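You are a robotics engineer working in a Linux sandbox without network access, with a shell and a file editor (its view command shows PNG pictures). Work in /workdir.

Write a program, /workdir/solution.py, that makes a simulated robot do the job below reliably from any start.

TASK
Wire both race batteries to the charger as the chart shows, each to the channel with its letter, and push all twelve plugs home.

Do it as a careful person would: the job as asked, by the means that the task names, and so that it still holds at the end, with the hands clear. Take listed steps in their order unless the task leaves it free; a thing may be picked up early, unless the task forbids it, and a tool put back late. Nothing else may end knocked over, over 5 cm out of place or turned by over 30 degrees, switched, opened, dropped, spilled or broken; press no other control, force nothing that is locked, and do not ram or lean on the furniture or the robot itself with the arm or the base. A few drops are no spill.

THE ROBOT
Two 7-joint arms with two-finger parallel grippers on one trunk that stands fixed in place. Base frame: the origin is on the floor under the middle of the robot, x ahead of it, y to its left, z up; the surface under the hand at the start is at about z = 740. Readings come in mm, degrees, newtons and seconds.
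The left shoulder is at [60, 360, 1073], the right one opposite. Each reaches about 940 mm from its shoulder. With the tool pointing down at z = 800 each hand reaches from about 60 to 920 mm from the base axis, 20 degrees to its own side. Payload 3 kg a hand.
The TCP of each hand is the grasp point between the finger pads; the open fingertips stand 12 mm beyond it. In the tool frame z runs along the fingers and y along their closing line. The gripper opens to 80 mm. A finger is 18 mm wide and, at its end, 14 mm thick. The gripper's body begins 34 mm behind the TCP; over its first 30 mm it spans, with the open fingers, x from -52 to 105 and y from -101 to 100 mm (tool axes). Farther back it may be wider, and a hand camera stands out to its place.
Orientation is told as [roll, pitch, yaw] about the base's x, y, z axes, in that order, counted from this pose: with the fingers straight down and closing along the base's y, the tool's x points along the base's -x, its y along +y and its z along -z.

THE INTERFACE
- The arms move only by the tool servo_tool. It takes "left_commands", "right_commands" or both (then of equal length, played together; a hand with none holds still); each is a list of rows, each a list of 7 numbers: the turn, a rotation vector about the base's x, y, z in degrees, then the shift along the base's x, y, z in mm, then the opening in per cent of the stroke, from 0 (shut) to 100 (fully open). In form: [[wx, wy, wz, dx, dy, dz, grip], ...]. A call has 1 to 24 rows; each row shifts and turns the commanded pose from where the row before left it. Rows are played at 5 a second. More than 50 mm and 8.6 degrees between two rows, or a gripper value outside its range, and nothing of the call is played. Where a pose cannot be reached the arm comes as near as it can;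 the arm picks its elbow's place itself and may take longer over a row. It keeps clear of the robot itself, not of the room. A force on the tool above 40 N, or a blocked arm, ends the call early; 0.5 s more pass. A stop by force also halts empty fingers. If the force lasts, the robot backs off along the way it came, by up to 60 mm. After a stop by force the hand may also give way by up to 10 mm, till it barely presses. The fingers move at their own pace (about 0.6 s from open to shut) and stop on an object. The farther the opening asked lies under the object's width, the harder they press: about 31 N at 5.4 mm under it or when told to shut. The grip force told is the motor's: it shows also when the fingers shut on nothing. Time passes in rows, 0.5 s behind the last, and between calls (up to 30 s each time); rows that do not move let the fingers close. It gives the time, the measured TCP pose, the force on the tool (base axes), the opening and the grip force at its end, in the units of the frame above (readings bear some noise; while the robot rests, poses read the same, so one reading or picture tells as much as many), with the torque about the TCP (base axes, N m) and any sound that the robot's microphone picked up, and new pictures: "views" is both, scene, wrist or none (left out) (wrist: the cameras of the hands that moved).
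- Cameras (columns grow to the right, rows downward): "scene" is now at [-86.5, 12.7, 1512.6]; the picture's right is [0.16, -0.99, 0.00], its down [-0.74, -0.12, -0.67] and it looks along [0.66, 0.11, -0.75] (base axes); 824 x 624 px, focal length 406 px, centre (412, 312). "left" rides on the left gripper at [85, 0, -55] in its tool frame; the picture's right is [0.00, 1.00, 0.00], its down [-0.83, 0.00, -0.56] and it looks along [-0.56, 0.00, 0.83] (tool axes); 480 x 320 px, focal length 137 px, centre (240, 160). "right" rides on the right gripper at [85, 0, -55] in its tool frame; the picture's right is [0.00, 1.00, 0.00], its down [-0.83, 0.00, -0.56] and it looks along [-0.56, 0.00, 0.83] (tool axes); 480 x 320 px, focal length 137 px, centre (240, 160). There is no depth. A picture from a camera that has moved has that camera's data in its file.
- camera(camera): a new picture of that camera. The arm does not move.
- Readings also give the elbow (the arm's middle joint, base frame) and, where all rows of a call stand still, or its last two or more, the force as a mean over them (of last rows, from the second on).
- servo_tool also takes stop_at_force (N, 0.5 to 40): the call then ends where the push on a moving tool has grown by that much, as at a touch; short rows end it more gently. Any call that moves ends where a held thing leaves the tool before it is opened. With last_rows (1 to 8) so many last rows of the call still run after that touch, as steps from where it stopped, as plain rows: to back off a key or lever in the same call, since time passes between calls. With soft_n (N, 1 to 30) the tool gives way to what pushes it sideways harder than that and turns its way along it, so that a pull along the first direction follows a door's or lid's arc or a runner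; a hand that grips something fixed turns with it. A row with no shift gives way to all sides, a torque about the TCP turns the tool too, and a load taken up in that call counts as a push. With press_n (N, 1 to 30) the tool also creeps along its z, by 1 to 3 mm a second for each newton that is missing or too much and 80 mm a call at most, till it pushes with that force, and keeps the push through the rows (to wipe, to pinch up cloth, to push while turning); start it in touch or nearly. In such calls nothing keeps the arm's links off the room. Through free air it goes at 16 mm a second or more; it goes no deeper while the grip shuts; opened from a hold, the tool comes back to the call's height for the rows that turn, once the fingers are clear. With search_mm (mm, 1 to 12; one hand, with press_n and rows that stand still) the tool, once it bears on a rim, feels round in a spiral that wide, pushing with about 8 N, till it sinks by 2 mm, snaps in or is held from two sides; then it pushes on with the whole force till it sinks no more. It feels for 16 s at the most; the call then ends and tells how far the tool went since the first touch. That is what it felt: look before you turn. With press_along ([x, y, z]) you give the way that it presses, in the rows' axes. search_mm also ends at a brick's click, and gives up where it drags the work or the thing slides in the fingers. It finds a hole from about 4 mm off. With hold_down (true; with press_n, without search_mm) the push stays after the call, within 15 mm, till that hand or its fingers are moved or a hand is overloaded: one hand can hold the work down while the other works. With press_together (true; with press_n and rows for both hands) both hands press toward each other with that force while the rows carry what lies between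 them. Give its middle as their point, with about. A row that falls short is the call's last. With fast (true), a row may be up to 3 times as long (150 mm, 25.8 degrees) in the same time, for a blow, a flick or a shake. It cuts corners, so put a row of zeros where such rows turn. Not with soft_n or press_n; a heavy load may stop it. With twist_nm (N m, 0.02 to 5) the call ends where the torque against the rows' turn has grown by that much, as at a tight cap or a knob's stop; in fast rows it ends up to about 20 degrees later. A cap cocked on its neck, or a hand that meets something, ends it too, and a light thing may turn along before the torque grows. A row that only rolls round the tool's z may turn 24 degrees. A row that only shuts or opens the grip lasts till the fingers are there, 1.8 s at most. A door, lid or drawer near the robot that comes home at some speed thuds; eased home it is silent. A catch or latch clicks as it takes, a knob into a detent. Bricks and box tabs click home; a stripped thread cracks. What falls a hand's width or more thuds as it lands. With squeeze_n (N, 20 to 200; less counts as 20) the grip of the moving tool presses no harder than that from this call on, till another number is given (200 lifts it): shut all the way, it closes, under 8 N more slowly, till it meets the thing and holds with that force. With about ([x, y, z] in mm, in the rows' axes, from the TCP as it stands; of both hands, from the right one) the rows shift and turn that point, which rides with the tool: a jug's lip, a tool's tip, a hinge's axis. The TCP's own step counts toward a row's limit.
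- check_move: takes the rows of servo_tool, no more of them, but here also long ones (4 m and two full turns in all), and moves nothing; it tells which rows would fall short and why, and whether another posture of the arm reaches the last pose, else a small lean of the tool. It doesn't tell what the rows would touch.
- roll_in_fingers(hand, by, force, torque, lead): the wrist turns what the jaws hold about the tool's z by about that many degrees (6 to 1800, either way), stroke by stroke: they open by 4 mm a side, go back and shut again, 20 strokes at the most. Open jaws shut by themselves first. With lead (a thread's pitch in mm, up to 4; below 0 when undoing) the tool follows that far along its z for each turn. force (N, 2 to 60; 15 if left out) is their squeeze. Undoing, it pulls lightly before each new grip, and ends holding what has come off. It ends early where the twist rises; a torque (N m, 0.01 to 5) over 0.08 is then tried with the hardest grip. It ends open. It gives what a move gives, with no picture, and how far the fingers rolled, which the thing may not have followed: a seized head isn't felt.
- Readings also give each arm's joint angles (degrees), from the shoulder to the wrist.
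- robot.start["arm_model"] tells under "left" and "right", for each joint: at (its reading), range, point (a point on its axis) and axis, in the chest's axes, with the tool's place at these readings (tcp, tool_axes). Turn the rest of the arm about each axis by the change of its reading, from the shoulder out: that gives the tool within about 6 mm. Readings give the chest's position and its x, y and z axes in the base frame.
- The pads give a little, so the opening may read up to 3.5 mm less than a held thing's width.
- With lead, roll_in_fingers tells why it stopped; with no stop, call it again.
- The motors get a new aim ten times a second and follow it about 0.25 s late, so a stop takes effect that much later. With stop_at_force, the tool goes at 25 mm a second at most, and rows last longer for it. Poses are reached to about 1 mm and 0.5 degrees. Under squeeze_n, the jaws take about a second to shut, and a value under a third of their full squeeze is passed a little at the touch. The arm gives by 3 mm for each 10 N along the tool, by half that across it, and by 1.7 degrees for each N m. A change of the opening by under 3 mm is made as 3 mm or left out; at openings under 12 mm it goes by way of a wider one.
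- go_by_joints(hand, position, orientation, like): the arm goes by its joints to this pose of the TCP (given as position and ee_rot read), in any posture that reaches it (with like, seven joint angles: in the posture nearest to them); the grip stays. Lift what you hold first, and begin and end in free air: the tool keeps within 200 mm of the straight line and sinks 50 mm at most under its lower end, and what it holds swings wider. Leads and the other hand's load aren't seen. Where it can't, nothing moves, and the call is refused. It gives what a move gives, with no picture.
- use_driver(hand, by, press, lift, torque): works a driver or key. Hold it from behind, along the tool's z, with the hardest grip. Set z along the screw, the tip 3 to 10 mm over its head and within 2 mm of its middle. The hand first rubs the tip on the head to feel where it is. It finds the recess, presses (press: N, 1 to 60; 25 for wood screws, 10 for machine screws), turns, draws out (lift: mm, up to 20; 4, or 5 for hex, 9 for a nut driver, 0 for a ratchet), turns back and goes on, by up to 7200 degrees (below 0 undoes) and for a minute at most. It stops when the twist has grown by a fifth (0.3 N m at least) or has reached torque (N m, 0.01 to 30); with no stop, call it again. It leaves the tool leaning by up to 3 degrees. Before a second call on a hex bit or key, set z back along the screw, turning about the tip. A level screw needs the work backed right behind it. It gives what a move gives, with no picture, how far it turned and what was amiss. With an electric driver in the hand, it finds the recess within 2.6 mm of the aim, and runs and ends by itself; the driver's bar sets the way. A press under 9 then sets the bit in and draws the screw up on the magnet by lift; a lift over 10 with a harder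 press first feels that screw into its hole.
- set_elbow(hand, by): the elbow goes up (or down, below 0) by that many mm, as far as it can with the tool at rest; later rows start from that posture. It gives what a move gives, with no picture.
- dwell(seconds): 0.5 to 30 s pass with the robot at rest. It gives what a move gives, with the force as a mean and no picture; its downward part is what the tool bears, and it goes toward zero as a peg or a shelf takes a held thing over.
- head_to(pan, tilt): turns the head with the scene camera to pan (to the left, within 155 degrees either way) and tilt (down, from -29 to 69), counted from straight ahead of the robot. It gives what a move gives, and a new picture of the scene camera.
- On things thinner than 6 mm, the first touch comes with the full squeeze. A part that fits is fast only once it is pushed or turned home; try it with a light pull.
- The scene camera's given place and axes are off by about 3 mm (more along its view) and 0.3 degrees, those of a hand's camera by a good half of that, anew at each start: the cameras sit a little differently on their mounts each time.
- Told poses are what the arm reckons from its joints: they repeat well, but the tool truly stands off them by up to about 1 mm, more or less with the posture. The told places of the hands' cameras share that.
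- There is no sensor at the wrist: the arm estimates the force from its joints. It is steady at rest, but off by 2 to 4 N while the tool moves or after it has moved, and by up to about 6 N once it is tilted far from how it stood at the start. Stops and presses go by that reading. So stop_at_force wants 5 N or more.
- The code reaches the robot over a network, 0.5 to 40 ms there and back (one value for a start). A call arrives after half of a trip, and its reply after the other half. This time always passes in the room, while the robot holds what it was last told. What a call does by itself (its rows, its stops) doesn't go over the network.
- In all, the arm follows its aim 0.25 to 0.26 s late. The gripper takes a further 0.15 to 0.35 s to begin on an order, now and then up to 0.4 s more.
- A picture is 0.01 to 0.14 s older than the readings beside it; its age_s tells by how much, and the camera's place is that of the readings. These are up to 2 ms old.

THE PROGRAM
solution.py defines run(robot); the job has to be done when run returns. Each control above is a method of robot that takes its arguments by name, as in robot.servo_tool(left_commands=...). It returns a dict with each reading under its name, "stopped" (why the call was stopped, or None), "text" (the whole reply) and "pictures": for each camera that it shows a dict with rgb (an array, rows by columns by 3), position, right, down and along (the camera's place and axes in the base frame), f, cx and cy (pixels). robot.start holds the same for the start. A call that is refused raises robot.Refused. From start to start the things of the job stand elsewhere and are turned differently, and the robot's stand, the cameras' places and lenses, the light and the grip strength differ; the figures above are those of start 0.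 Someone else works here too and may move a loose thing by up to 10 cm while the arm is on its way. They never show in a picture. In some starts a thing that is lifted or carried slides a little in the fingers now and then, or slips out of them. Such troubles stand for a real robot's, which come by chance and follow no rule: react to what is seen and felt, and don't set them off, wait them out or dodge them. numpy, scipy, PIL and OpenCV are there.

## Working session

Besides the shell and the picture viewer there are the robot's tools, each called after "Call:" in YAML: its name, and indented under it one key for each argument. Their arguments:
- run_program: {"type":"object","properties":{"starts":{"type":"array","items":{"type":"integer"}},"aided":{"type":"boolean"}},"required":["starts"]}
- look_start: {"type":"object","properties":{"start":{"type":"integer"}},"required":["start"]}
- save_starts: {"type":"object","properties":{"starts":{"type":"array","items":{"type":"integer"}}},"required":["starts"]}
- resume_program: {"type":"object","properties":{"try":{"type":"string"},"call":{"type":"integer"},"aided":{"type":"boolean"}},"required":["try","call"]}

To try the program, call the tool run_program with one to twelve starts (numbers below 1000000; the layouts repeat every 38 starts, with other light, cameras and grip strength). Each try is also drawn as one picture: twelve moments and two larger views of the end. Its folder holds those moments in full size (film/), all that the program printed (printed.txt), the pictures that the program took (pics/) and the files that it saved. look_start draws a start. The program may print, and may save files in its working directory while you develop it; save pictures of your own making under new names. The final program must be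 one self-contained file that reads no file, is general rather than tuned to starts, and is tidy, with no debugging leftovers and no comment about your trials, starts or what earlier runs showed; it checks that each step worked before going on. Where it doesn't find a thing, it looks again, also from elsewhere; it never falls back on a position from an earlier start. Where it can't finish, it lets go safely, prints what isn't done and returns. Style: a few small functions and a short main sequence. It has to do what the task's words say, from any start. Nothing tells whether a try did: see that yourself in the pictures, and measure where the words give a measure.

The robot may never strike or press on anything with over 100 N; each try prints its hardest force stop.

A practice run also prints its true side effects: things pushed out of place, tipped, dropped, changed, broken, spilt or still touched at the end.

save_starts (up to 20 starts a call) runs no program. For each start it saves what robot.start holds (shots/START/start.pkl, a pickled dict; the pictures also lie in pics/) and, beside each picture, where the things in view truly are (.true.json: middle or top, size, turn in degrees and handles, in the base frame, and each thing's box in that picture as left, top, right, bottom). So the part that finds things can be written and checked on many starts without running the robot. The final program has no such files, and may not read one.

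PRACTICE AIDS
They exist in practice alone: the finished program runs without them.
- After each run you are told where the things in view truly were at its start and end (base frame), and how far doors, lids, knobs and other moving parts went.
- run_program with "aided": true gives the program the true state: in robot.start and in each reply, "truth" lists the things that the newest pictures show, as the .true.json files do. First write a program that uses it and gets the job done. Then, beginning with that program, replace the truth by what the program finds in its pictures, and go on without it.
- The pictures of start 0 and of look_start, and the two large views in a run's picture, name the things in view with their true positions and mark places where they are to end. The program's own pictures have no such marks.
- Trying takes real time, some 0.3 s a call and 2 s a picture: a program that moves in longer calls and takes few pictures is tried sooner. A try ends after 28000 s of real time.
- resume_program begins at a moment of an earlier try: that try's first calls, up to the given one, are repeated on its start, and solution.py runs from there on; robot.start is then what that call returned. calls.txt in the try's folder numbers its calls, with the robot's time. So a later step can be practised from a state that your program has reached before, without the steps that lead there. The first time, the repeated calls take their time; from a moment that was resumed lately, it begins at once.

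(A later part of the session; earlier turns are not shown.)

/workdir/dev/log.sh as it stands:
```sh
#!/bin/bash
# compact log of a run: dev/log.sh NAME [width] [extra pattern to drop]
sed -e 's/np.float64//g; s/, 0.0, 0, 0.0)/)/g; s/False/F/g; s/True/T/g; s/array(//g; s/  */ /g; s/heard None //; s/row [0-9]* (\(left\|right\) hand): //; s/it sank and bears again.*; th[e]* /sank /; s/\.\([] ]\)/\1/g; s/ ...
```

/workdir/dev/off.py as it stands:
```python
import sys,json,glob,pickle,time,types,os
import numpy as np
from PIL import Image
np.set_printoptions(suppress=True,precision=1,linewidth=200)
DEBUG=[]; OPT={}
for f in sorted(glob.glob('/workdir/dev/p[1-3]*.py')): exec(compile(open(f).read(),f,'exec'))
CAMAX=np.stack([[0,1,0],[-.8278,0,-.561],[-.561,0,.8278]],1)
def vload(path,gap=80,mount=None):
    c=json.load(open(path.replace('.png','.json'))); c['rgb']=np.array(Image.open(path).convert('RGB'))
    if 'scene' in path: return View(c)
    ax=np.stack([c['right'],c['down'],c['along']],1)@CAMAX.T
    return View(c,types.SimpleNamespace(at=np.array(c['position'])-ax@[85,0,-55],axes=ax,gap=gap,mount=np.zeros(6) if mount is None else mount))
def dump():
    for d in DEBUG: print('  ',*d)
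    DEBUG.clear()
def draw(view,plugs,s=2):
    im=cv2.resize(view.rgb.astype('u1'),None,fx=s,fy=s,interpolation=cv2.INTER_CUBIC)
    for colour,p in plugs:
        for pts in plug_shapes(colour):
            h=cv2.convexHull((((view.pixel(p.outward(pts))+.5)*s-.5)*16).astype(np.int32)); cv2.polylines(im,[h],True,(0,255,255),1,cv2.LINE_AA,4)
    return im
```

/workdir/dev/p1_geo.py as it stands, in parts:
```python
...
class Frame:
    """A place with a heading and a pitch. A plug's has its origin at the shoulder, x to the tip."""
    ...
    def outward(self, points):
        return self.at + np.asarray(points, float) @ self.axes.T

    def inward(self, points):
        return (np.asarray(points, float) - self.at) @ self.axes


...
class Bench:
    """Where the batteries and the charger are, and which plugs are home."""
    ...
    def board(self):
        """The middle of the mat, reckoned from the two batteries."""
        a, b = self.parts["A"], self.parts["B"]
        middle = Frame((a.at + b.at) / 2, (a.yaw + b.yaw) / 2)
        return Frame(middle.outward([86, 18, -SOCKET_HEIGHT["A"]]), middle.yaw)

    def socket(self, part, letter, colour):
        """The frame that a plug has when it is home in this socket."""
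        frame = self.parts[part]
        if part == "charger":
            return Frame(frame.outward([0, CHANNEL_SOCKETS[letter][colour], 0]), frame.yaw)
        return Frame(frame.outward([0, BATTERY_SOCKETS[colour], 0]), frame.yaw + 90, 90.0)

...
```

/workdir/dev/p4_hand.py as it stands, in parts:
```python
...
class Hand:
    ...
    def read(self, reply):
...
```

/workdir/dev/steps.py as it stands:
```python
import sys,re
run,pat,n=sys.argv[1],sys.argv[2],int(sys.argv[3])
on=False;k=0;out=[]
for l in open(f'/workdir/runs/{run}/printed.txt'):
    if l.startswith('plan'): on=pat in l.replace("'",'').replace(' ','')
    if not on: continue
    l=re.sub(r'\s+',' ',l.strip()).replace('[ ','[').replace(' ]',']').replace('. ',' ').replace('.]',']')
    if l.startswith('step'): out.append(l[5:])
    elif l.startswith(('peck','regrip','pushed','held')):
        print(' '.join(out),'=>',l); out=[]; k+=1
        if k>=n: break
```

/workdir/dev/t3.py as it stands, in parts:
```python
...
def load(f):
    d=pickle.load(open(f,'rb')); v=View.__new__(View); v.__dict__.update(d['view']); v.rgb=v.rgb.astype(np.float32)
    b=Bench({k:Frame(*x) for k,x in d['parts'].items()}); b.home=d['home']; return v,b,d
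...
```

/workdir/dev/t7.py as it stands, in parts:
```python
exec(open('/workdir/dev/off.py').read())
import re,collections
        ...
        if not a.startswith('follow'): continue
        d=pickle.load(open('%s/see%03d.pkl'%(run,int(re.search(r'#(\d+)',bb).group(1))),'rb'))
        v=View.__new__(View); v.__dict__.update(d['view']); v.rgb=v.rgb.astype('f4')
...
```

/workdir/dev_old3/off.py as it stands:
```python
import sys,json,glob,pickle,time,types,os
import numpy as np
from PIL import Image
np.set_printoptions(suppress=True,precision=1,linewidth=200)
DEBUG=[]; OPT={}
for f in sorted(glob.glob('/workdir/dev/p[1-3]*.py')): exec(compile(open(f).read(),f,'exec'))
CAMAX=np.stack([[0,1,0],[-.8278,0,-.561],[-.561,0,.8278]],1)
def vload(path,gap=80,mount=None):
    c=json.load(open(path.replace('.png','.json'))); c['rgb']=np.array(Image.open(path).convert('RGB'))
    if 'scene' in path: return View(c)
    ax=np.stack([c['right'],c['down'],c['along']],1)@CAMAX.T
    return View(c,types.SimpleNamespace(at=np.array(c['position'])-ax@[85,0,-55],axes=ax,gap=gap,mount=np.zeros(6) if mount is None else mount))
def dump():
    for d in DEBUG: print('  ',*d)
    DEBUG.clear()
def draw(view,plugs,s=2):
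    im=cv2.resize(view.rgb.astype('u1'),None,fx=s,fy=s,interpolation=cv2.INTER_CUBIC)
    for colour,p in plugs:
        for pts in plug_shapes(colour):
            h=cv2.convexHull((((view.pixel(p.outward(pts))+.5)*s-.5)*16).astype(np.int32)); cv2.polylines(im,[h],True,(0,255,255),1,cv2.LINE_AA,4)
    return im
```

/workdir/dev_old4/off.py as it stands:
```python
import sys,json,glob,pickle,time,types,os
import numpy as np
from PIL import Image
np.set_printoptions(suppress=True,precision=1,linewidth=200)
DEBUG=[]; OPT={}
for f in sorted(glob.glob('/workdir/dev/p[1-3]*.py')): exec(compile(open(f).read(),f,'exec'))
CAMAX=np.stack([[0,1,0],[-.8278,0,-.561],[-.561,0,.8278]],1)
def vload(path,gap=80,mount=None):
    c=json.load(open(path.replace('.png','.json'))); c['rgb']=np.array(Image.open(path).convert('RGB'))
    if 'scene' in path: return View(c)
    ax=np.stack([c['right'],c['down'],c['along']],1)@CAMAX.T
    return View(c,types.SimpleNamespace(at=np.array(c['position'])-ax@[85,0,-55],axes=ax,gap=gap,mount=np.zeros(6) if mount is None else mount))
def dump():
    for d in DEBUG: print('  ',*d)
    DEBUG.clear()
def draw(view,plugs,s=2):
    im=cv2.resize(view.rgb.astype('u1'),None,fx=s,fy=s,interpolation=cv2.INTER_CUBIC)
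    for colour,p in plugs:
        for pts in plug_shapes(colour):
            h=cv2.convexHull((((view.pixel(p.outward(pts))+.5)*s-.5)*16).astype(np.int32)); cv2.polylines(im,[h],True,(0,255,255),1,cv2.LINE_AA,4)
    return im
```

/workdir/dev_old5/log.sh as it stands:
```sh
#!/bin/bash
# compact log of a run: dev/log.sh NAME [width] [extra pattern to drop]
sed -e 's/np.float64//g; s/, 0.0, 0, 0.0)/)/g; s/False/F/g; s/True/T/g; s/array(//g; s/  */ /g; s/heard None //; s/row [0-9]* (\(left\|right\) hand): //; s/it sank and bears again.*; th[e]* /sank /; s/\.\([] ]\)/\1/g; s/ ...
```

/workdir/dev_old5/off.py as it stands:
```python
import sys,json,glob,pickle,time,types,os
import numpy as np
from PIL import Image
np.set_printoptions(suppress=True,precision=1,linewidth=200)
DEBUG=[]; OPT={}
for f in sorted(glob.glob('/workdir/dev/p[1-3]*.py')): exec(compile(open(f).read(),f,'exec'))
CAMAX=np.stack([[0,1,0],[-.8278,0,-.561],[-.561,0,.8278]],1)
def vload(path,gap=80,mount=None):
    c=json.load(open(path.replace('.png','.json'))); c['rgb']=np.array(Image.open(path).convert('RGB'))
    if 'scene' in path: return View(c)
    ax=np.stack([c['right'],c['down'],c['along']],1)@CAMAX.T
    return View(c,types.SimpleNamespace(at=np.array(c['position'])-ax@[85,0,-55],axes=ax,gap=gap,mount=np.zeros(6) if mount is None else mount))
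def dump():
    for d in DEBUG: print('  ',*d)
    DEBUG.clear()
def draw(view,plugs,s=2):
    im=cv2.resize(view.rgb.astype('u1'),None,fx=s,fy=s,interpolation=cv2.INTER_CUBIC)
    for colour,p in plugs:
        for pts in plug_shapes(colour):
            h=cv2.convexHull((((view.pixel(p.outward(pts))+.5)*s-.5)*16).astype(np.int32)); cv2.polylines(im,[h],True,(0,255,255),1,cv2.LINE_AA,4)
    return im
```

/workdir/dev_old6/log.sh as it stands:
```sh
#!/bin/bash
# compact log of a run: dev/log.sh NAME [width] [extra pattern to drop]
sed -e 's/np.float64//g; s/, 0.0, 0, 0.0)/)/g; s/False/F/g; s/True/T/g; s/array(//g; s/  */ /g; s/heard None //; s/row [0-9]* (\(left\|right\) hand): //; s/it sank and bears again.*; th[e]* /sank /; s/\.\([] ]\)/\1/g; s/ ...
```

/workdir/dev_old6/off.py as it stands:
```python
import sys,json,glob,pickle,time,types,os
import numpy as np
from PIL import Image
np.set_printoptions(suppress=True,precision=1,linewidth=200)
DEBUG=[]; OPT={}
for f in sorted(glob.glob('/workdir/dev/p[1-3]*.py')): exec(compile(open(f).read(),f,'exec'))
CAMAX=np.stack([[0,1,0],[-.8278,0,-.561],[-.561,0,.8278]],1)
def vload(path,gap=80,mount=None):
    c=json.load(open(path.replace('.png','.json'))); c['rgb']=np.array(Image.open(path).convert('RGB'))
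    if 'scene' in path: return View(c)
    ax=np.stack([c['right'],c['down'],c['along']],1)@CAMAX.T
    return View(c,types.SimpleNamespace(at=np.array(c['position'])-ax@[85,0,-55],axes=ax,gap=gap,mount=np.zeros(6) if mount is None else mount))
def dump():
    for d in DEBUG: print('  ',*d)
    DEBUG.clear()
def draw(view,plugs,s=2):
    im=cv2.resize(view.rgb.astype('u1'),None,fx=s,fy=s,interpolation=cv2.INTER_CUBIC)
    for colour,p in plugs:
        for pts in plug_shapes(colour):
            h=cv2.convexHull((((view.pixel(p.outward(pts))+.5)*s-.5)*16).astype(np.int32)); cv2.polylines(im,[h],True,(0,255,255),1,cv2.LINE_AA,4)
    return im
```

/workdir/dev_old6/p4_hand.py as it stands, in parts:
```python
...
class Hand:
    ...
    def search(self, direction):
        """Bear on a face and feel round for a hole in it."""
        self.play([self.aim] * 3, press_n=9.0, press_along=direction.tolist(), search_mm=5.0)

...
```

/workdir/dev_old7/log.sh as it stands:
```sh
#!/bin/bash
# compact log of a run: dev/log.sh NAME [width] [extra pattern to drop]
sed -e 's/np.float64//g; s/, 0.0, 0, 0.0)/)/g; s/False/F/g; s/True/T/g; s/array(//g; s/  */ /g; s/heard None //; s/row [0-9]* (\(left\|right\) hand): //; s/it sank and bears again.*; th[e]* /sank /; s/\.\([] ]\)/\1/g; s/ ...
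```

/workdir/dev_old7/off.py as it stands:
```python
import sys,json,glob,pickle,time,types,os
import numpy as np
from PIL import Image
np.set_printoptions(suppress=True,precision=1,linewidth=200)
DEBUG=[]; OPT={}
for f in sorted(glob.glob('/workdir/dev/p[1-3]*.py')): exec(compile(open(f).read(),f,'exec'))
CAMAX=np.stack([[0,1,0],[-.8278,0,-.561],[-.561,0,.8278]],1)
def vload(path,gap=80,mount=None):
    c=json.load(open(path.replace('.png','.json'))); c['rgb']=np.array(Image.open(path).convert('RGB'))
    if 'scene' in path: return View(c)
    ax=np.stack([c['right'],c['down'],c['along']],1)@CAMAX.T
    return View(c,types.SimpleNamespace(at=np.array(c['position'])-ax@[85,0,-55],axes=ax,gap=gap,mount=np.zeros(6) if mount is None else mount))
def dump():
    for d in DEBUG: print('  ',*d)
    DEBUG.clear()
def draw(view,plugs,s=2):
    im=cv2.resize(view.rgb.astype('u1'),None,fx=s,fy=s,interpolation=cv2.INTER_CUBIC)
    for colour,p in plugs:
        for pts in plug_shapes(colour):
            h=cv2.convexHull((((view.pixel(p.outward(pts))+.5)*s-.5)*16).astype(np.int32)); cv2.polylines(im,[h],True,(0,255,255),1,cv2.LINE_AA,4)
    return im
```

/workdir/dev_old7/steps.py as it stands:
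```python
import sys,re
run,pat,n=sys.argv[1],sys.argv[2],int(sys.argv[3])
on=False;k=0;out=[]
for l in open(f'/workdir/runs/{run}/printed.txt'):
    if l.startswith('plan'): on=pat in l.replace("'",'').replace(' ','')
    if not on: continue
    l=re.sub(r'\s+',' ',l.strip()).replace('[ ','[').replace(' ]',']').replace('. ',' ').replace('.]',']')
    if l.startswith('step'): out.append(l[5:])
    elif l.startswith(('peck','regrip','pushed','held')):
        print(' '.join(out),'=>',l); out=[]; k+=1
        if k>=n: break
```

Call:
resume_program:
  try: "037_start22"
  call: 235
  aided: true

```text
start 22: the program ran to its end; ended at 314 s after 16 calls; force stops 0; side effects: duo balance lead a y is still touched; picture: runs/038_start22/film.png
truly, at the start (base frame, mm): red lead middle [601.0, 293.0, 752.0]; red plug middle [581.0, 200.0, 754.0], turned -180.0 degrees; red plug middle [623.0, 200.0, 754.0], turned -180.0 degrees; white lead middle [699.0, 294.0, 752.0]; white plug middle [679.0, 203.0, 754.0], turned -180.0 degrees; white plug middle [721.0, 203.0, 754.0], turned -180.0 degrees; black lead middle [797.0, 294.0, 752.0]; black plug middle [777.0, 201.0, 754.0], turned -180.0 degrees; black plug middle [819.0, 201.0, 754.0], turned -180.0 degrees; black lead middle [605.0, -323.0, 752.0]; black plug middle [583.0, -229.0, 754.0], turned 0.0 degrees; black plug middle [625.0, -229.0, 754.0], turned 0.0 degrees; red lead middle [703.0, -322.0, 752.0]; red plug middle [681.0, -229.0, 754.0], turned 0.0 degrees; red plug middle [723.0, -229.0, 754.0], turned 0.0 degrees; white lead middle [800.0, -322.0, 752.0]
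truly, at the end (base frame, mm): red lead middle [601.0, 293.0, 752.0]; red plug middle [581.0, 200.0, 755.0], turned -180.0 degrees; white lead middle [600.0, 29.0, 789.0]; white plug middle [713.0, 14.0, 781.0], turned -91.0 degrees; white plug middle [609.0, 49.0, 786.0], turned 2.0 degrees; black lead middle [637.0, -18.0, 791.0]; black plug middle [716.0, 46.0, 781.0], turned -89.0 degrees; black plug middle [609.0, 17.0, 784.0], turned -1.0 degrees; black lead middle [605.0, -323.0, 752.0]; black plug middle [583.0, -229.0, 754.0], turned 1.0 degrees; black plug middle [625.0, -229.0, 754.0], turned 1.0 degrees; red lead middle [703.0, -322.0, 752.0]; red plug middle [681.0, -229.0, 754.0], turned 1.0 degrees; red plug middle [723.0, -229.0, 754.0], turned 0.0 degrees; white lead middle [800.0, -322.0, 752.0]; white plug middle [779.0, -231.0, 754.0], turned 0.0 degrees
     step [ 0.1 -0.  11.7] [-0.4 -0.5  0.7] 
     step [ 0.2  0.2 10. ] [-0.4  1.   1.4] 
     step [0.5 0.3 8.7] [-0.1  0.6  4.7] 
     step [0.6 0.3 8.3] [-0.6 -0.1  7.3] 
     step [0.6 0.4 8.2] [-1.9  0.7 11.1] 
easy depth -0.1 force 10 False ([609.0, 49.0, 793.0], 4.0, 2) [608.4  48.7 774.7] 90.3
     step [0.3 0.2 8.1] [-2.2  1.7 15.2] 
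     step [0.3 0.2 8. ] [-2.6  1.7 17.5] 
     step [0.4 0.3 7.9] [-3.5  2.7 21.5] 
     step [0.7 0.1 5.3] [-0.6  1.3 17.5] 
     step [0.6 0.4 4.1] [ 0.9  1.  15.1] 
     step [0.3 0.3 1.2] [ 0.1 -0.9 11.7] 
hard depth 6.8 force 12 True ([609.0, 49.0, 786.0], 2.0, 2) [608.4  48.7 774.7] 90.3
```

```bash
cd /workdir; for r in 22 29 33; do echo == $r; python3 dev/steps.py 037_start$r '(A,A,red)' 6;  python3 - <<E
import pickle,glob
for f in sorted(glob.glob('/workdir/runs/037_start$r/see*.pkl')):
    d=pickle.load(open(f,'rb'))
    if ('A','A','red') in d['home']:
        at=d['parts']['A'][0]
        t=[(t['name'][0],t['centre'],t['tilt']) for t in d['truth'] if abs(t['centre'][0]-at[0])<10 and abs(t['centre'][1]-at[1])<45]
        if t: print(f[-10:-4],t)
E
done 2>&1 | cut -c1-900 | awk '!/^see/ || (++n%4==1)'
```

```text
== 22
 => held: truth-want [0 -0 -2] tilt 4 yaw 3.0
[0.1 0.2 19.1] [-0.5 0.1 0.1] [0.4 0.1 16.8] [-0.4 0.6 3.2] [0.5 0.3 14.5] [1.1 -0.4 -0.1] [-0 0 13] [-1.3 -0.4 3.2] [-0.1 0 11.8] [-1.8 0.4 2.7] [0.1 0.1 10.5] [-0.7 0.4 8.2] [-0.1 0.1 8.1] [0.5 0.3 5.4] [-0 0.1 8.1] [0 0.4 8.2] [-0 0.2 7.8] [-0.7 0.3 11.1] [0.3 0 7.4] [-2.4 0.3 14.2] [0.1 0.4 6.6] [-4.1 0.8 15.9] [0.3 0.3 5.9] [-4.7 0.8 19.6] [0.3 0.4 5.7] [-5.3 0.9 20.3] [0.2 0.4 5.3] [-3.1 -0.1 22.1] [0.4 0.9 3.3] [-0.3 0.1 17.9] [0.2 0.9 2.1] [0.3 1.6 17.4] => peck 853.0 (0, 0) touch 3.5 easy 6.2 depth 11.9 force 17
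 => pushed 853.0 True [0.2 0.9 2.1] 10.8
see044 [('r', [610.0, 82.0, 786.0], 3), ('b', [610.0, 17.0, 784.0], 0)]
see048 [('r', [610.0, 82.0, 786.0], 2), ('b', [610.0, 17.0, 784.0], 0)]
see052 [('r', [610.0, 82.0, 786.0], 2), ('b', [610.0, 17.0, 784.0], 0)]
see056 [('r', [610.0, 82.0, 786.0], 2), ('b', [610.0, 17.0, 784.0], 0)]
see060 [('r', [610.0, 82.0, 786.0], 2), ('b', [610.0, 17.0, 784.0], 0)]
see064 [('r', [610.0, 82.0, 786.0], 2), ('b', [610.0, 17.0, 784.0], 0)]
see068 [('r', [610.0, 82.0, 786.0], 2), ('b', [610.0, 17.0, 784.0], 0)]
see072 [('r', [610.0, 82.0, 786.0], 2), ('b', [610.0, 17.0, 784.0], 0)]
see076 [('r', [610.0, 82.0, 786.0], 2), ('b', [610.0, 17.0, 784.0], 0)]
see080 [('r', [610.0, 82.0, 786.0], 2), ('b', [610.0, 17.0, 784.0], 0)]
see084 [('r', [610.0, 82.0, 786.0], 2), ('b', [610.0, 17.0, 784.0], 0)]
see088 [('r', [610.0, 82.0, 786.0], 2), ('b', [610.0, 17.0, 784.0], 0)]
== 29
 => held: truth-want [0 -0 -3] tilt 7 yaw 88.0
[0.4 -0.1 19.4] [0.3 0.2 -0.2] [0.8 -0.1 17.1] [0.8 0 0.8] [0.9 0.2 15.6] [0.6 -0.8 1] [1.4 0.1 14.8] [1.7 -1 4.1] [1.5 0.2 14.6] [2.9 -0.5 9.5] [0.8 -0.1 11] [0.7 1 5.3] [0.9 0.1 8.8] [1.2 1.3 2.9] [0.9 0.1 8.8] [0.9 1.6 7.6] [0.8 0.1 8.3] [0.3 2 11.5] [0.5 0 7.9] [0.4 2.1 13.5] [0.5 0.1 7.1] [0.4 1.8 16.3] [0.4 0 6.5] [-0.4 2 18.8] [0.4 0 6.2] [-0.5 1.8 18.7] [0.2 -0.2 5.7] [-0.7 2.3 21.1] [-0.2 -0.6 3] [-2.8 1.1 18.6] => peck 493.9 (0, 0) touch -0.6 easy 5.7 depth 11.0 force 19
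 => pushed 493.9 True [-0.2 -0.6 3] 10.9
see047 [('r', [620.0, -10.0, 786.0], 1)]
see051 [('r', [620.0, -10.0, 786.0], 1)]
see055 [('r', [620.0, -10.0, 787.0], 1)]
see059 [('r', [620.0, -10.0, 787.0], 2)]
see063 [('r', [620.0, -10.0, 787.0], 1)]
see067 [('r', [620.0, -10.0, 787.0], 1)]
see071 [('r', [620.0, -10.0, 787.0], 1)]
see075 [('r', [620.0, -10.0, 787.0], 1)]
see079 [('r', [620.0, -10.0, 787.0], 1)]
see083 [('r', [620.0, -10.0, 787.0], 1)]
see087 [('r', [620.0, -10.0, 787.0], 1)]
see091 [('r', [620.0, -10.0, 787.0], 1)]
see095 [('r', [620.0, -10.0, 787.0], 1)]
see099 [('r', [620.0, -10.0, 787.0], 1)]
see103 [('r', [620.0, -10.0, 787.0], 1)]
== 33
 => held: truth-want [0 -0 -5] tilt 5 yaw 30.0
[0.2 0.1 18.3] [0.1 -0.1 0.3] [0.5 -0.7 17.2] [0.7 -1.6 2.9] [0.5 -0.5 15.2] [1.2 -2.7 2.7] [0.6 -0.2 13.8] [0.4 -0.7 5.5] [0.3 -0 11.5] [-0.8 -1.4 4] [0.4 -0 10.9] [-1.7 -0.8 6.5] [0.5 0.1 10.4] [-1.9 -0.4 9.1] [0.8 0.2 10.1] [-2.8 -0.2 11.6] [0.6 -0.1 9.6] [-1.3 -1 11.7] [0.9 -0.3 9.2] [-2.6 0.1 16.9] [1.1 -0.3 8.3] [-2.5 0.1 16.7] [1.1 -0.4 8] [-3.2 -0.1 19.3] [1.1 -0.5 7.8] [-3 0 19.7] [1.1 -0.4 6.9] [-3.1 -0.2 21.6] [1.4 -0.4 5.6] [-3.1 -0.4 22.5] [1.3 -0.4 4.7] [-3.2 1.5 23.8] => peck 457.9 (0, 0) touch 0.2 easy 3.9 depth 9.3 force 24
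 => regrip 457.9 9.3 24
[1.7 -0.1 12] [0.9 1.2 5.1] [1.7 -0 11.7] [0.9 1 7.7] [1.8 -0.3 11.3] [-0.3 1.6 10.1] [2 -0.7 10.8] [-0.9 1.6 11.4] [2.3 -0.9 10.3] [-2.2 2.4 13.9] [2.3 -0.9 10.1] [-2.5 1.7 16.3] [1.9 -1.1 5.9] [-2.3 0.8 11.9] => pushed 467.8 True [1.9 -1.1 5.9] 10.8
see044 [('r', [600.0, -35.0, 785.0], 3)]
see048 [('r', [600.0, -35.0, 785.0], 3)]
see052 [('r', [600.0, -35.0, 786.0], 3)]
see056 [('r', [600.0, -35.0, 786.0], 2)]
see060 [('r', [600.0, -35.0, 786.0], 2)]
see064 [('r', [600.0, -35.0, 786.0], 2)]
see068 [('r', [600.0, -35.0, 786.0], 2)]
see072 [('r', [600.0, -35.0, 786.0], 2)]
see076 [('r', [600.0, -35.0, 786.0], 2)]
see080 [('r', [600.0, -35.0, 786.0], 2)]
see084 [('r', [601.0, -35.0, 790.0], 9)]
see088 [('r', [601.0, -35.0, 790.0], 9)]
see092 [('r', [601.0, -35.0, 790.0], 10)]
see096 [('r', [601.0, -35.0, 790.0], 10)]
see100 [('r', [601.0, -35.0, 790.0], 10)]
```

```bash
cd /workdir; cat > dev/seated.py <<'E'
exec(open('/workdir/dev/off.py').read())
import glob,pickle,sys,collections
S=collections.defaultdict(list)
for run in sorted(glob.glob('/workdir/runs/'+sys.argv[1])):
    seen=collections.defaultdict(list)
    for f in sorted(glob.glob(run+'/see*.pkl')):
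        d=pickle.load(open(f,'rb')); b=Bench({k:Frame(*v) for k,v in d['parts'].items()},d['home'])
        for key in d['home']:
            if (key[1]=='A')!=(d['sign']==1): continue
            s=b.socket(*key); c=-12.5 if key[2]=='white' else -9.5
            T=[s.inward(t['centre'])-[c,0,0] for t in d['truth'] if key[2] in t['name']]
            T=[t for t in T if np.linalg.norm(t)<12]
            if T: seen[key].append(-T[0][0])
    for key,v in seen.items(): S[key[0][0].replace('A','b').replace('B','b')+key[2][0]].append('%s%s:%.1f/%.1f'%(run.split('start')[1],key[1],np.mean(v[:3]),np.mean(v[-2:])))
for k in sorted(S): print(k,' '.join(S[k]))
E
python3 dev/seated.py '037_*'; echo; python3 dev/seated.py '034_*'
```

```text
bb 22A:-0.2/-0.2 22B:1.3/1.3 23B:0.3/0.3 24A:0.8/0.8 25B:-1.4/-1.4 26A:2.0/2.0 26B:0.1/0.1 27A:0.8/0.8 27B:0.3/0.3 28A:0.4/0.4 28B:-0.1/-0.1 29B:0.9/0.9 30B:0.2/0.2 31B:0.6/0.6 32A:0.4/0.4 33B:0.5/0.5
br 22A:1.8/1.8 22B:1.3/1.3 24A:0.8/0.8 25B:-1.4/-1.4 26A:2.0/2.0 27A:0.8/0.8 27B:0.3/0.3 28B:-0.1/-0.1 28A:0.4/0.4 29A:2.3/2.6 29B:0.9/0.9 30B:0.2/-0.8 31B:0.6/0.6 32A:0.4/0.4 33A:2.0/6.4 33B:0.5/0.5
bw 27A:0.8/0.8 32A:0.4/0.4
cb 22A:-0.2/-0.1 22B:0.4/0.4 23A:1.2/1.2 23B:-0.4/-0.4 24A:-1.7/-2.2 24B:-1.2/-1.2 25A:0.9/-0.1 25B:-0.8/-0.8 26A:-0.8/-0.3 26B:-1.0/-1.0 27A:-0.3/-1.0 27B:0.9/0.9 28A:-0.3/-0.1 28B:-0.7/-1.0 29A:1.3/0.3 29B:1.4/0.9 30A:0.0/0.0 30B:0.3/0.3 31A:-0.5/-0.5 31B:-0.2/-0.2 32A:0.2/-0.3 32B:-0.7/-0.7 33A:0.3/-2.5 33B:-1.3/-1.3
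cr 22A:0.9/0.9 22B:-0.8/-0.8 23A:0.6/0.6 23B:0.9/0.9 24A:-1.2/-1.8 24B:-0.7/-0.8 25A:0.3/0.3 25B:-1.3/-1.3 26A:-1.9/-1.4 26B:-0.5/-0.3 27A:0.1/-0.4 27B:0.9/1.4 28A:0.2/0.9 28B:-0.2/-0.8 29A:0.3/0.3 29B:0.3/0.3 30A:0.4/0.4 30B:-0.3/-0.3 31A:-0.7/-0.7 31B:-1.4/-1.4 32A:-0.2/-0.2 32B:-0.3/-0.3 33A:-0.6/-2.4 33B:-1.2/-1.2
cw 22A:-0.1/-0.0 23A:0.8/0.8 24A:-1.1/-1.6 25A:-0.6/-0.6 26A:-1.8/-1.3 27A:0.6/0.3 28A:0.2/0.4 29A:-0.8/-0.8 30A:-0.3/-0.3 31A:0.7/0.7 32A:0.7/0.7 33A:-0.8/-2.6

bb 11A:0.2/0.2 11B:0.4/0.4 12A:1.2/1.2 12B:0.4/0.4 13A:1.3/1.3 13B:-0.2/-0.2 14A:0.0/0.0 14B:0.5/0.5 15A:1.1/1.1 15B:0.2/0.2 16B:-0.1/-0.1
br 11A:0.2/0.2 13A:1.3/1.3 13B:-0.2/-0.2 14A:0.0/0.0 15A:1.1/1.1 16A:0.8/0.8 16B:-0.1/-0.1
bw 11A:0.2/0.2 13A:1.3/1.3 14A:0.0/0.0 15A:1.1/1.1
cb 11A:-1.6/-1.6 11B:-0.7/-0.7 12A:-0.4/-0.4 12B:1.0/0.9 13A:-0.3/-0.3 13B:-1.9/-1.9 14A:-0.9/-1.8 14B:1.1/1.1 15A:-1.5/-0.9 15B:0.9/0.9 16A:0.7/0.4 16B:-0.8/-0.8
cr 11A:-0.4/-0.4 11B:-1.2/-0.7 12A:-0.9/-0.9 12B:0.7/1.2 13A:-0.9/-0.9 13B:-1.4/-0.6 14A:-1.4/-1.4 14B:0.8/1.3 15A:-0.8/-0.8 15B:2.1/1.8 16A:-0.6/-1.1 16B:-0.5/-1.4
cw 11A:-0.8/-0.8 12A:-1.4/-0.9 13A:0.3/0.3 14A:-0.0/-1.2 15A:0.3/1.0 16A:0.2/-1.0
```

```bash
cd /workdir; python3 dev/steps.py 037_start28 '(A,A,red)' 5 | cut -c1-1200; dev/log.sh 037_start28 200 unreach | awk '/^plan \(.A., .A., .red/{p=1} p' | head -22; echo; python3 dev/steps.py 037_start26 '(B,B,black)' 4 | cut -c1-700;  dev/log.sh 037_start26 200 unreach | awk '/^plan \(.B., .B., .black/{p=1} p' | head -34
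```

```text
 => held: truth-want [1 -1 -1] tilt 4 yaw 2.0
[-0.3 -0.7 17.8] [0.9 1.1 1.9] [-0 -0.5 16.4] [1.5 0.8 5.4] [0.9 -0.5 15.7] [0.6 -1 6.4] [0.5 -0.4 14.4] [1.2 -1 6.7] [1.4 0.3 14.2] [2.2 0.7 10.8] [1.4 0.3 14.2] [1.5 1.6 12.1] [1.4 0.3 14.2] [0.7 1.9 14.6] [1.6 0.2 14.1] [0 2 18.9] [1.8 0.2 14] [-0.5 0.8 21] [1.9 0.1 14] [-1.1 0.5 21.5] [2.1 0 13.9] [0.3 1 25.4] => peck 591.1 (0, 0) touch -2.4 easy -0.2 depth 0.1 force 25
 => regrip 591.1 0.1 25
[1.4 0.3 14.5] [-0.2 1.1 0.1] [1.4 0 12.7] [-0.8 0.5 1.3] [1.5 0.1 10.7] [-0.1 0.9 1] [1.3 0.2 8.6] [0.3 0.4 1.8] [1.5 0.2 6.5] [0.8 0.3 1.5] [1.3 0 4.2] [0 -0.2 0.4] [1.7 -0.4 3.7] [0 -0.3 2.8] [2.2 -1.7 3.1] [1.5 -2.4 8.2] [1.8 -2.2 2.6] [-0.2 -2.7 10.4] [2.1 -2.8 2.4] [-0.3 -3.9 12.8] [2 -4 1.6] [-0.4 -4.9 14] [2.2 -5 0.6] [-0.2 -5.6 14.2] [2.1 -5.3 -0.3] [-1.7 -7 14.5] [1.8 -3.4 -4.1] [-1.2 -2.9 11.6] [1.9 -3.4 -4.3] [-1.9 -2.2 14.6] [2.1 -3.4 -4.4] [-2.7 -1.7 17.3] [2.2 -3.3 -4.5] [-1.6 -1.9 21.4] [2.4 -3.6 -4.5] [-2.6 -1.3 24.3] [2.6 -3.5 -4.6] [-2.5 -1.8 25.8] [2.8 -3.5 -4.6] [-2.6 -1.3 26.2] [3.1 -3.1 -4.9] [-3.5 -1.1 28.4] [3.3 -3 -5] [-2.1 -1.3 30.4] [3.4 -2.9 -5.1] [-2.7 -1.3 32.6] => pushed 612.8 False [3.4 -2.9 -5.1] 0.0
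 => held: truth-want [19 44 3] tilt 56 yaw -53.0
plan ('A', 'A', 'red') (30, F, 0.0, 0, 3) [-86 105 46] [89 57 0] F
 see#37 561.6 r 1.00 (-22 181 6) h10 p-1 e(-1 -0 0)
 gripped 567.8 11.4 [-0.1 -0 -0.2]
 held: [1 -1 -1] tilt 4 yaw 2.0
 peck 591.1 (0, 0) touch -2.4 easy -0.2 depth 0.1 force 25
 regrip 591.1 0.1 25
 pushed 612.8 F [3.4 -2.9 -5.1] 0.0
 held: [19 44 3] tilt 56 yaw -53.0
red plug of battery A: the plug sticks before it is home
follow 627.0 4 [0.6 0.3 0 ] -0.1
 see#41 631.6 r 0.44 (80 136 5) h-40 e(60 43 -26) | w 0.69 (28 189 5) h84 e(0 0 -1)
plan ('A', 'A', 'red') (30, F, -8, -15, 0) [113 236 20] [19 -30 -8] T
 see#42 637.9 r -0.14 (100 115 6) h-50 e(-18 -23 -31)
red plug of battery A: the plug is not where it was seen
follow 646.0 4 [0.5 0.3 0 ] -0.1
 see#44 650.6 r 0.44 (80 137 6) h-40 e(60 44 -26) | w 0.64 (28 189 6) h84 e(0 0 -1)
plan ('A', 'A', 'red') (15, F, -8, -15, 0) [115 236 19] [19 -15 -8] T
 see#45 656.5 r -0.13 (93 124 23) h-47 p2 e(-24 -15 -13)
red plug of battery A: the plug is not where it was seen
follow 664.5 4 [0.7 0.6 0 ] -0.1
 see#47 669.1 r 0.44 (78 136 6) h-41 e(58 43 -26) | w 0.60 (27 189 6) h84 e(0 -0 -1)
plan ('A', 'A', 'red') (15, F, -8, -15, 0) [115 236 19] [19 -15 -8] T

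 => held: truth-want [-6 -2 -3] tilt 9 yaw 109.0
[0 0.1 18.2] [-1.4 -0.6 -0.5] [0.3 -0.1 16.8] [1 0.7 2.1] [0.3 -0.1 16.7] [1.5 -0.5 4.6] [0.2 -0.1 16.6] [0.3 -0.1 9.7] => peck 895.4 (0, 0) touch -2.6 easy -2.6 depth -2.6 force 9
[2 1.1 19] [-0.8 1.3 -1.2] [2.4 0.9 16.9] [0 0.5 -1.3] [2.3 0.9 16.8] [0.2 0.4 3.5] [2.3 0.9 16.7] [-0.1 0.7 8.4] [2.3 0.8 16.7] [-0.8 0.7 11.2] => peck 903.8 (2.2, 0) touch -2.7 easy -2.6 depth -2.6 force 12
[-1.8 -0.2 18.5] [0.6 -2.9 -0.4] [-2.1 -0.1 17.2] [0.4 -0.3 -2.4] [-2.1 -0.1 16.8] [1.1 0.1 2.6] [-2.1 -0.1 16.7] [-0.1 0.4 8.9] [-2 -0 16.4] [-0.4 0.4 11.3] => peck 912.1 (-2.2, 0) touch -2.7 easy -2.4 depth -2.4 force 10
plan ('B', 'B', 'black') (30, F, 0.0, 0, 3) [-95 -135 46] [-165 57 0] F
 see#77 868.2 b 0.96 (-25 -188 6) h-13 p1 e(-1 -1 0)
 gripped 874.5 11.3 [-0 -0 0]
 held: [-6 -2 -3] tilt 9 yaw 109.0
 peck 895.4 (0, 0) touch -2.6 easy -2.6 depth -2.6 force 9
 peck 903.8 (2.2, 0) touch -2.7 easy -2.6 depth -2.6 force 12
 peck 912.1 (-2.2, 0) touch -2.7 easy -2.4 depth -2.4 force 10
 peck 919.8 (1.1, 1.9) touch -2.6 easy -2.5 depth -2.5 force 11
 peck 927.5 (-1.1, -1.9) touch -2.5 easy -2.5 depth -2.5 force 12
 peck 935.9 (-1.1, 1.9) touch -2.3 easy -2.2 depth -2.2 force 13
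 peck 943.5 (1.1, -1.9) touch -2.8 easy -2.7 depth -2.7 force 10
 peck 951.9 (4.4, 0) touch -2.5 easy -2.4 depth -2.4 force 13
 peck 960.3 (-4.4, 0) touch -2.6 easy -2.4 depth -2.4 force 11
 pushed 961.0 F [-4 -0.7 20.7] 11.0
 held: [-6 -2 -4] tilt 9 yaw 107.0
black plug of battery B: the plug did not click home
follow 984.4 2 [-0.3 0.2 0 ] -0.0
 see#81 989.0 r 0.94 (13 -144 5) h-33 e(-1 1 -2) | b 1.04 (-21 -192 6) h-29 e(-1 0 -3) | b 0.62 (-49 -51 6) h-143 e(-71 9 -26) | w 0.93 (11 -182 5) h-15 e(-6 -210 -26)
plan ('B', 'B', 'black') (30, F, 0.0, 15, 3) [-95 -132 46] [-180 57 0] F
 see#82 998.4 b 0.71 (-21 -192 7) h-28 p12 e(-1 0 -2)
black plug of battery B: a finger has come down on something
follow 1013.2 2 [-0.2 0.2 0 ] 0.1
 see#84 1017.8 r 0.94 (13 -144 5) h-33 e(-1 1 -2) | b 1.08 (-21 -192 6) h-29 e(-1 1 -3) | b 0.49 (-46 -53 6) h81 p1 e(-68 7 -26) | b 0.59 (-48 -57 6) h-126 e(-71 3 -26) | w 0.91 (12 -182 5) h-11 e(-6 
plan ('B', 'B', 'black') (0, F, 0, 15, 0) [40 -252 13] [-39 0 0] T
 see#85 1028.6 b 0.71 (-21 -192 6) h-28 p11 e(-1 0 -2)
 see#86 1052.4 r 0.92 (13 -144 5) h-33 e(-1 1 -2) | b 0.90 (38 -243 5) h-58 e(-1 1 -2) | w 0.85 (10 -193 5) h-20 e(-8 -220 -26)
plan ('B', 'B', 'black') (30, F, 0.0, 0, 3) [-95 -132 46] [-180 57 0] F
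 see#87 1063.6 b 0.77 (38 -244 7) h-56 p15 e(-1 0 -1)
 gripped 1070.2 11.3 [0.4 0 0.5]
 held: [-1 -0 0] tilt 10 yaw 90.0
 peck 1091.5 (0, 0) touch 1.3 easy 1.3 depth 1.3 force 15
 peck 1099.9 (2.2, 0) touch 1.4 easy 1.5 depth 1.5 force 14
 peck 1109.7 (-2.2, 0) touch 4.2 easy 4.9 depth 6.8 force 27
 regrip 1109.7 6.8 27
```

```bash
cd /workdir; cat > dev/pitch.py <<'E'
exec(open('/workdir/dev/off.py').read())
import glob,re,sys,pickle
rows=[]
for run in sorted(sum([glob.glob('/workdir/runs/'+a) for a in sys.argv[1:]],[])):
    L=open(run+'/printed.txt').read().split('\n')
    for i,l in enumerate(L):
        if l.startswith('plan') and l.rstrip().endswith('False'):
            key=re.findall(r"'(\w+)'",l)[:3]; blk=[]
            for m in L[i+1:]:
                if m.startswith(('plan','follow')): break
                blk.append(m)
            t='\n'.join(blk); s=re.search(r'see#(\d+).*?\(([-\d]+) ([-\d]+) ([-\d]+)\) h[-\d]+ p([-\d]+)',t); h=re.search(r'held: truth-want \[(.*?)\] tilt (\d+)',t)
            if not(s and h): continue
            e=[float(x) for x in h.group(1).split()]
            if np.linalg.norm(e)>20: continue
            d=pickle.load(open(run+'/see%03d.pkl'%int(s.group(1)),'rb')); b=Bench({k:Frame(*v) for k,v in d['parts'].items()},d['home'])
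            c=b.board.outward([float(s.group(k)) for k in (2,3,4)]); T=min(d['truth'],key=lambda t:np.linalg.norm(t['centre']-c))
            g=re.search(r'\) \((.*?)\) \[',l).group(1).replace('False','F').replace(' ','')
            rows.append((key[0][0]=='c',int(s.group(5)),T['tilt'],int(h.group(2)),e,t.count('peck'),'R'*t.count('regrip'),run[-7:]+key[1]+key[2][0],g))
for r in sorted(rows):
    if not r[0]: print(*r[1:])
print([(r[1],r[2],r[3]) for r in sorted(rows) if r[0] and (abs(r[1])>3 or abs(r[2]-90)>2)])
E
python3 dev/pitch.py '037_*' '035_*' '036_*'
```

```text
-3 90 4 [0.0, -0.0, -2.0] 1  start22Ar 20,F,0.0,0,0.0
-2 90 1 [0.0, -1.0, 0.0] 1  start22Br 30,F,0.0,-15,3
-1 90 0 [-1.0, -0.0, 1.0] 1  start30Br 30,F,0.0,-15,3
-1 90 1 [-0.0, 0.0, -3.0] 1  start28Br 30,F,0.0,-15,3
-1 90 2 [-0.0, 0.0, -2.0] 9  start22Aw 30,F,0.0,15,3
-1 90 3 [0.0, -0.0, 1.0] 1  start33Br 30,F,0.0,-15,3
-1 90 3 [1.0, 1.0, -1.0] 1  start26Ar 30,F,0.0,0,3
-1 90 4 [1.0, -1.0, -1.0] 1 R start28Ar 30,F,0.0,0,3
-1 90 5 [-1.0, -0.0, -3.0] 1  start30Bb 30,F,0.0,10,3
-1 90 5 [0.0, 1.0, -0.0] 1  start17Ab 30,F,0.0,-15,3
-1 90 7 [0.0, -0.0, -3.0] 1  start29Ar 30,F,0.0,-15,3
0 88 2 [0.0, -0.0, 0.0] 1  start33Bb 15,F,0.0,0,0.0
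0 90 1 [-0.0, 0.0, -3.0] 1  start21Br 30,F,0.0,-15,3
0 90 1 [-0.0, 0.0, -1.0] 1  start31Br 30,F,0.0,-15,3
0 90 2 [0.0, 0.0, -2.0] 1  start21Br 30,F,0.0,-15,3
0 90 2 [-0.0, -0.0, 1.0] 5  start27Br 30,F,0.0,-10,3
0 90 3 [-0.0, -0.0, -1.0] 1  start28Ar 30,F,0.0,0,3
0 90 3 [0.0, 0.0, -1.0] 1  start29Br 30,F,0.0,-15,3
0 90 3 [-0.0, 1.0, -2.0] 1  start27Ar 20,F,0.0,0,0.0
0 90 3 [-0.0, 1.0, 1.0] 2  start26Ab 30,F,0.0,-20,3
0 90 4 [-1.0, 1.0, -3.0] 1 R start25Br 30,F,0.0,-15,3
0 90 4 [0.0, -1.0, -1.0] 1  start17Aw 30,F,0.0,15,3
0 90 4 [0.0, 0.0, -1.0] 1  start17Ar 20,F,0.0,0,0.0
0 90 4 [-0.0, -0.0, 1.0] 1  start31Bb 25,F,0.0,-5,0.0
0 90 4 [0.0, 1.0, -2.0] 1  start24Ar 30,F,0.0,0,3
0 90 4 [-0.0, 2.0, -5.0] 1  start25Bb 30,F,0.0,15,3
0 90 4 [1.0, 0.0, -2.0] 1  start17Ab 30,F,0.0,-15,3
0 90 4 [1.0, 2.0, -1.0] 1  start32Aw 30,F,0.0,15,3
0 90 5 [-1.0, 1.0, -1.0] 1 R start28Bb 20,F,0.0,0,0.0
0 90 5 [0.0, -0.0, -5.0] 1 R start33Ar 30,F,0.0,-15,3
0 90 6 [1.0, 2.0, -1.0] 1 R start32Ar 25,F,0.0,-15,0.0
1 87 2 [-0.0, -0.0, -0.0] 1  start17Ar 20,F,0.0,0,0.0
1 87 2 [1.0, -1.0, 0.0] 1  start22Bb 15,F,0.0,-5,0.0
1 88 3 [0.0, 0.0, 0.0] 2  start29Bb 15,F,0.0,0,0.0
1 90 2 [0.0, -0.0, 1.0] 9  start28Aw 30,F,0.0,15,3
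1 90 3 [0.0, 0.0, -2.0] 1  start23Bb 30,F,0.0,10,3
1 90 4 [-0.0, -0.0, -2.0] 1  start21Bb 25,F,0.0,0,0.0
1 90 4 [0.0, -0.0, -0.0] 1  start27Aw 30,F,0.0,15,3
1 90 5 [0.0, 0.0, -2.0] 1 R start22Ab 30,F,0.0,-20,3
1 90 9 [-6.0, -2.0, -3.0] 9  start26Bb 30,F,0.0,0,3
2 88 2 [-0.0, 1.0, 0.0] 1  start27Bb 15,F,0.0,0,0.0
2 90 4 [0.0, -0.0, 1.0] 1  start24Ab 30,F,0.0,-10,3
3 88 1 [-2.0, -1.0, 0.0] 2  start17Aw 30,F,0.0,20,3
4 85 13 [0.0, 2.0, 5.0] 1 RRR start28Aw 30,F,0.0,-20,3
8 82 5 [0.0, 2.0, 1.0] 1 R start32Ab 30,F,0.0,0,3
9 78 11 [-0.0, 3.0, 0.0] 9  start22Aw 30,F,0.0,-5,3
9 80 11 [-0.0, 2.0, -1.0] 9  start22Aw 30,F,0.0,-5,3
9 82 5 [-1.0, 0.0, 2.0] 1 R start28Ab 30,F,0.0,0,3
10 83 3 [1.0, 2.0, 1.0] 1 R start27Ab 30,F,0.0,0,3
15 76 10 [-1.0, -0.0, 0.0] 3 R start26Bb 30,F,0.0,0,3
[(-4, 90, 90)]
```

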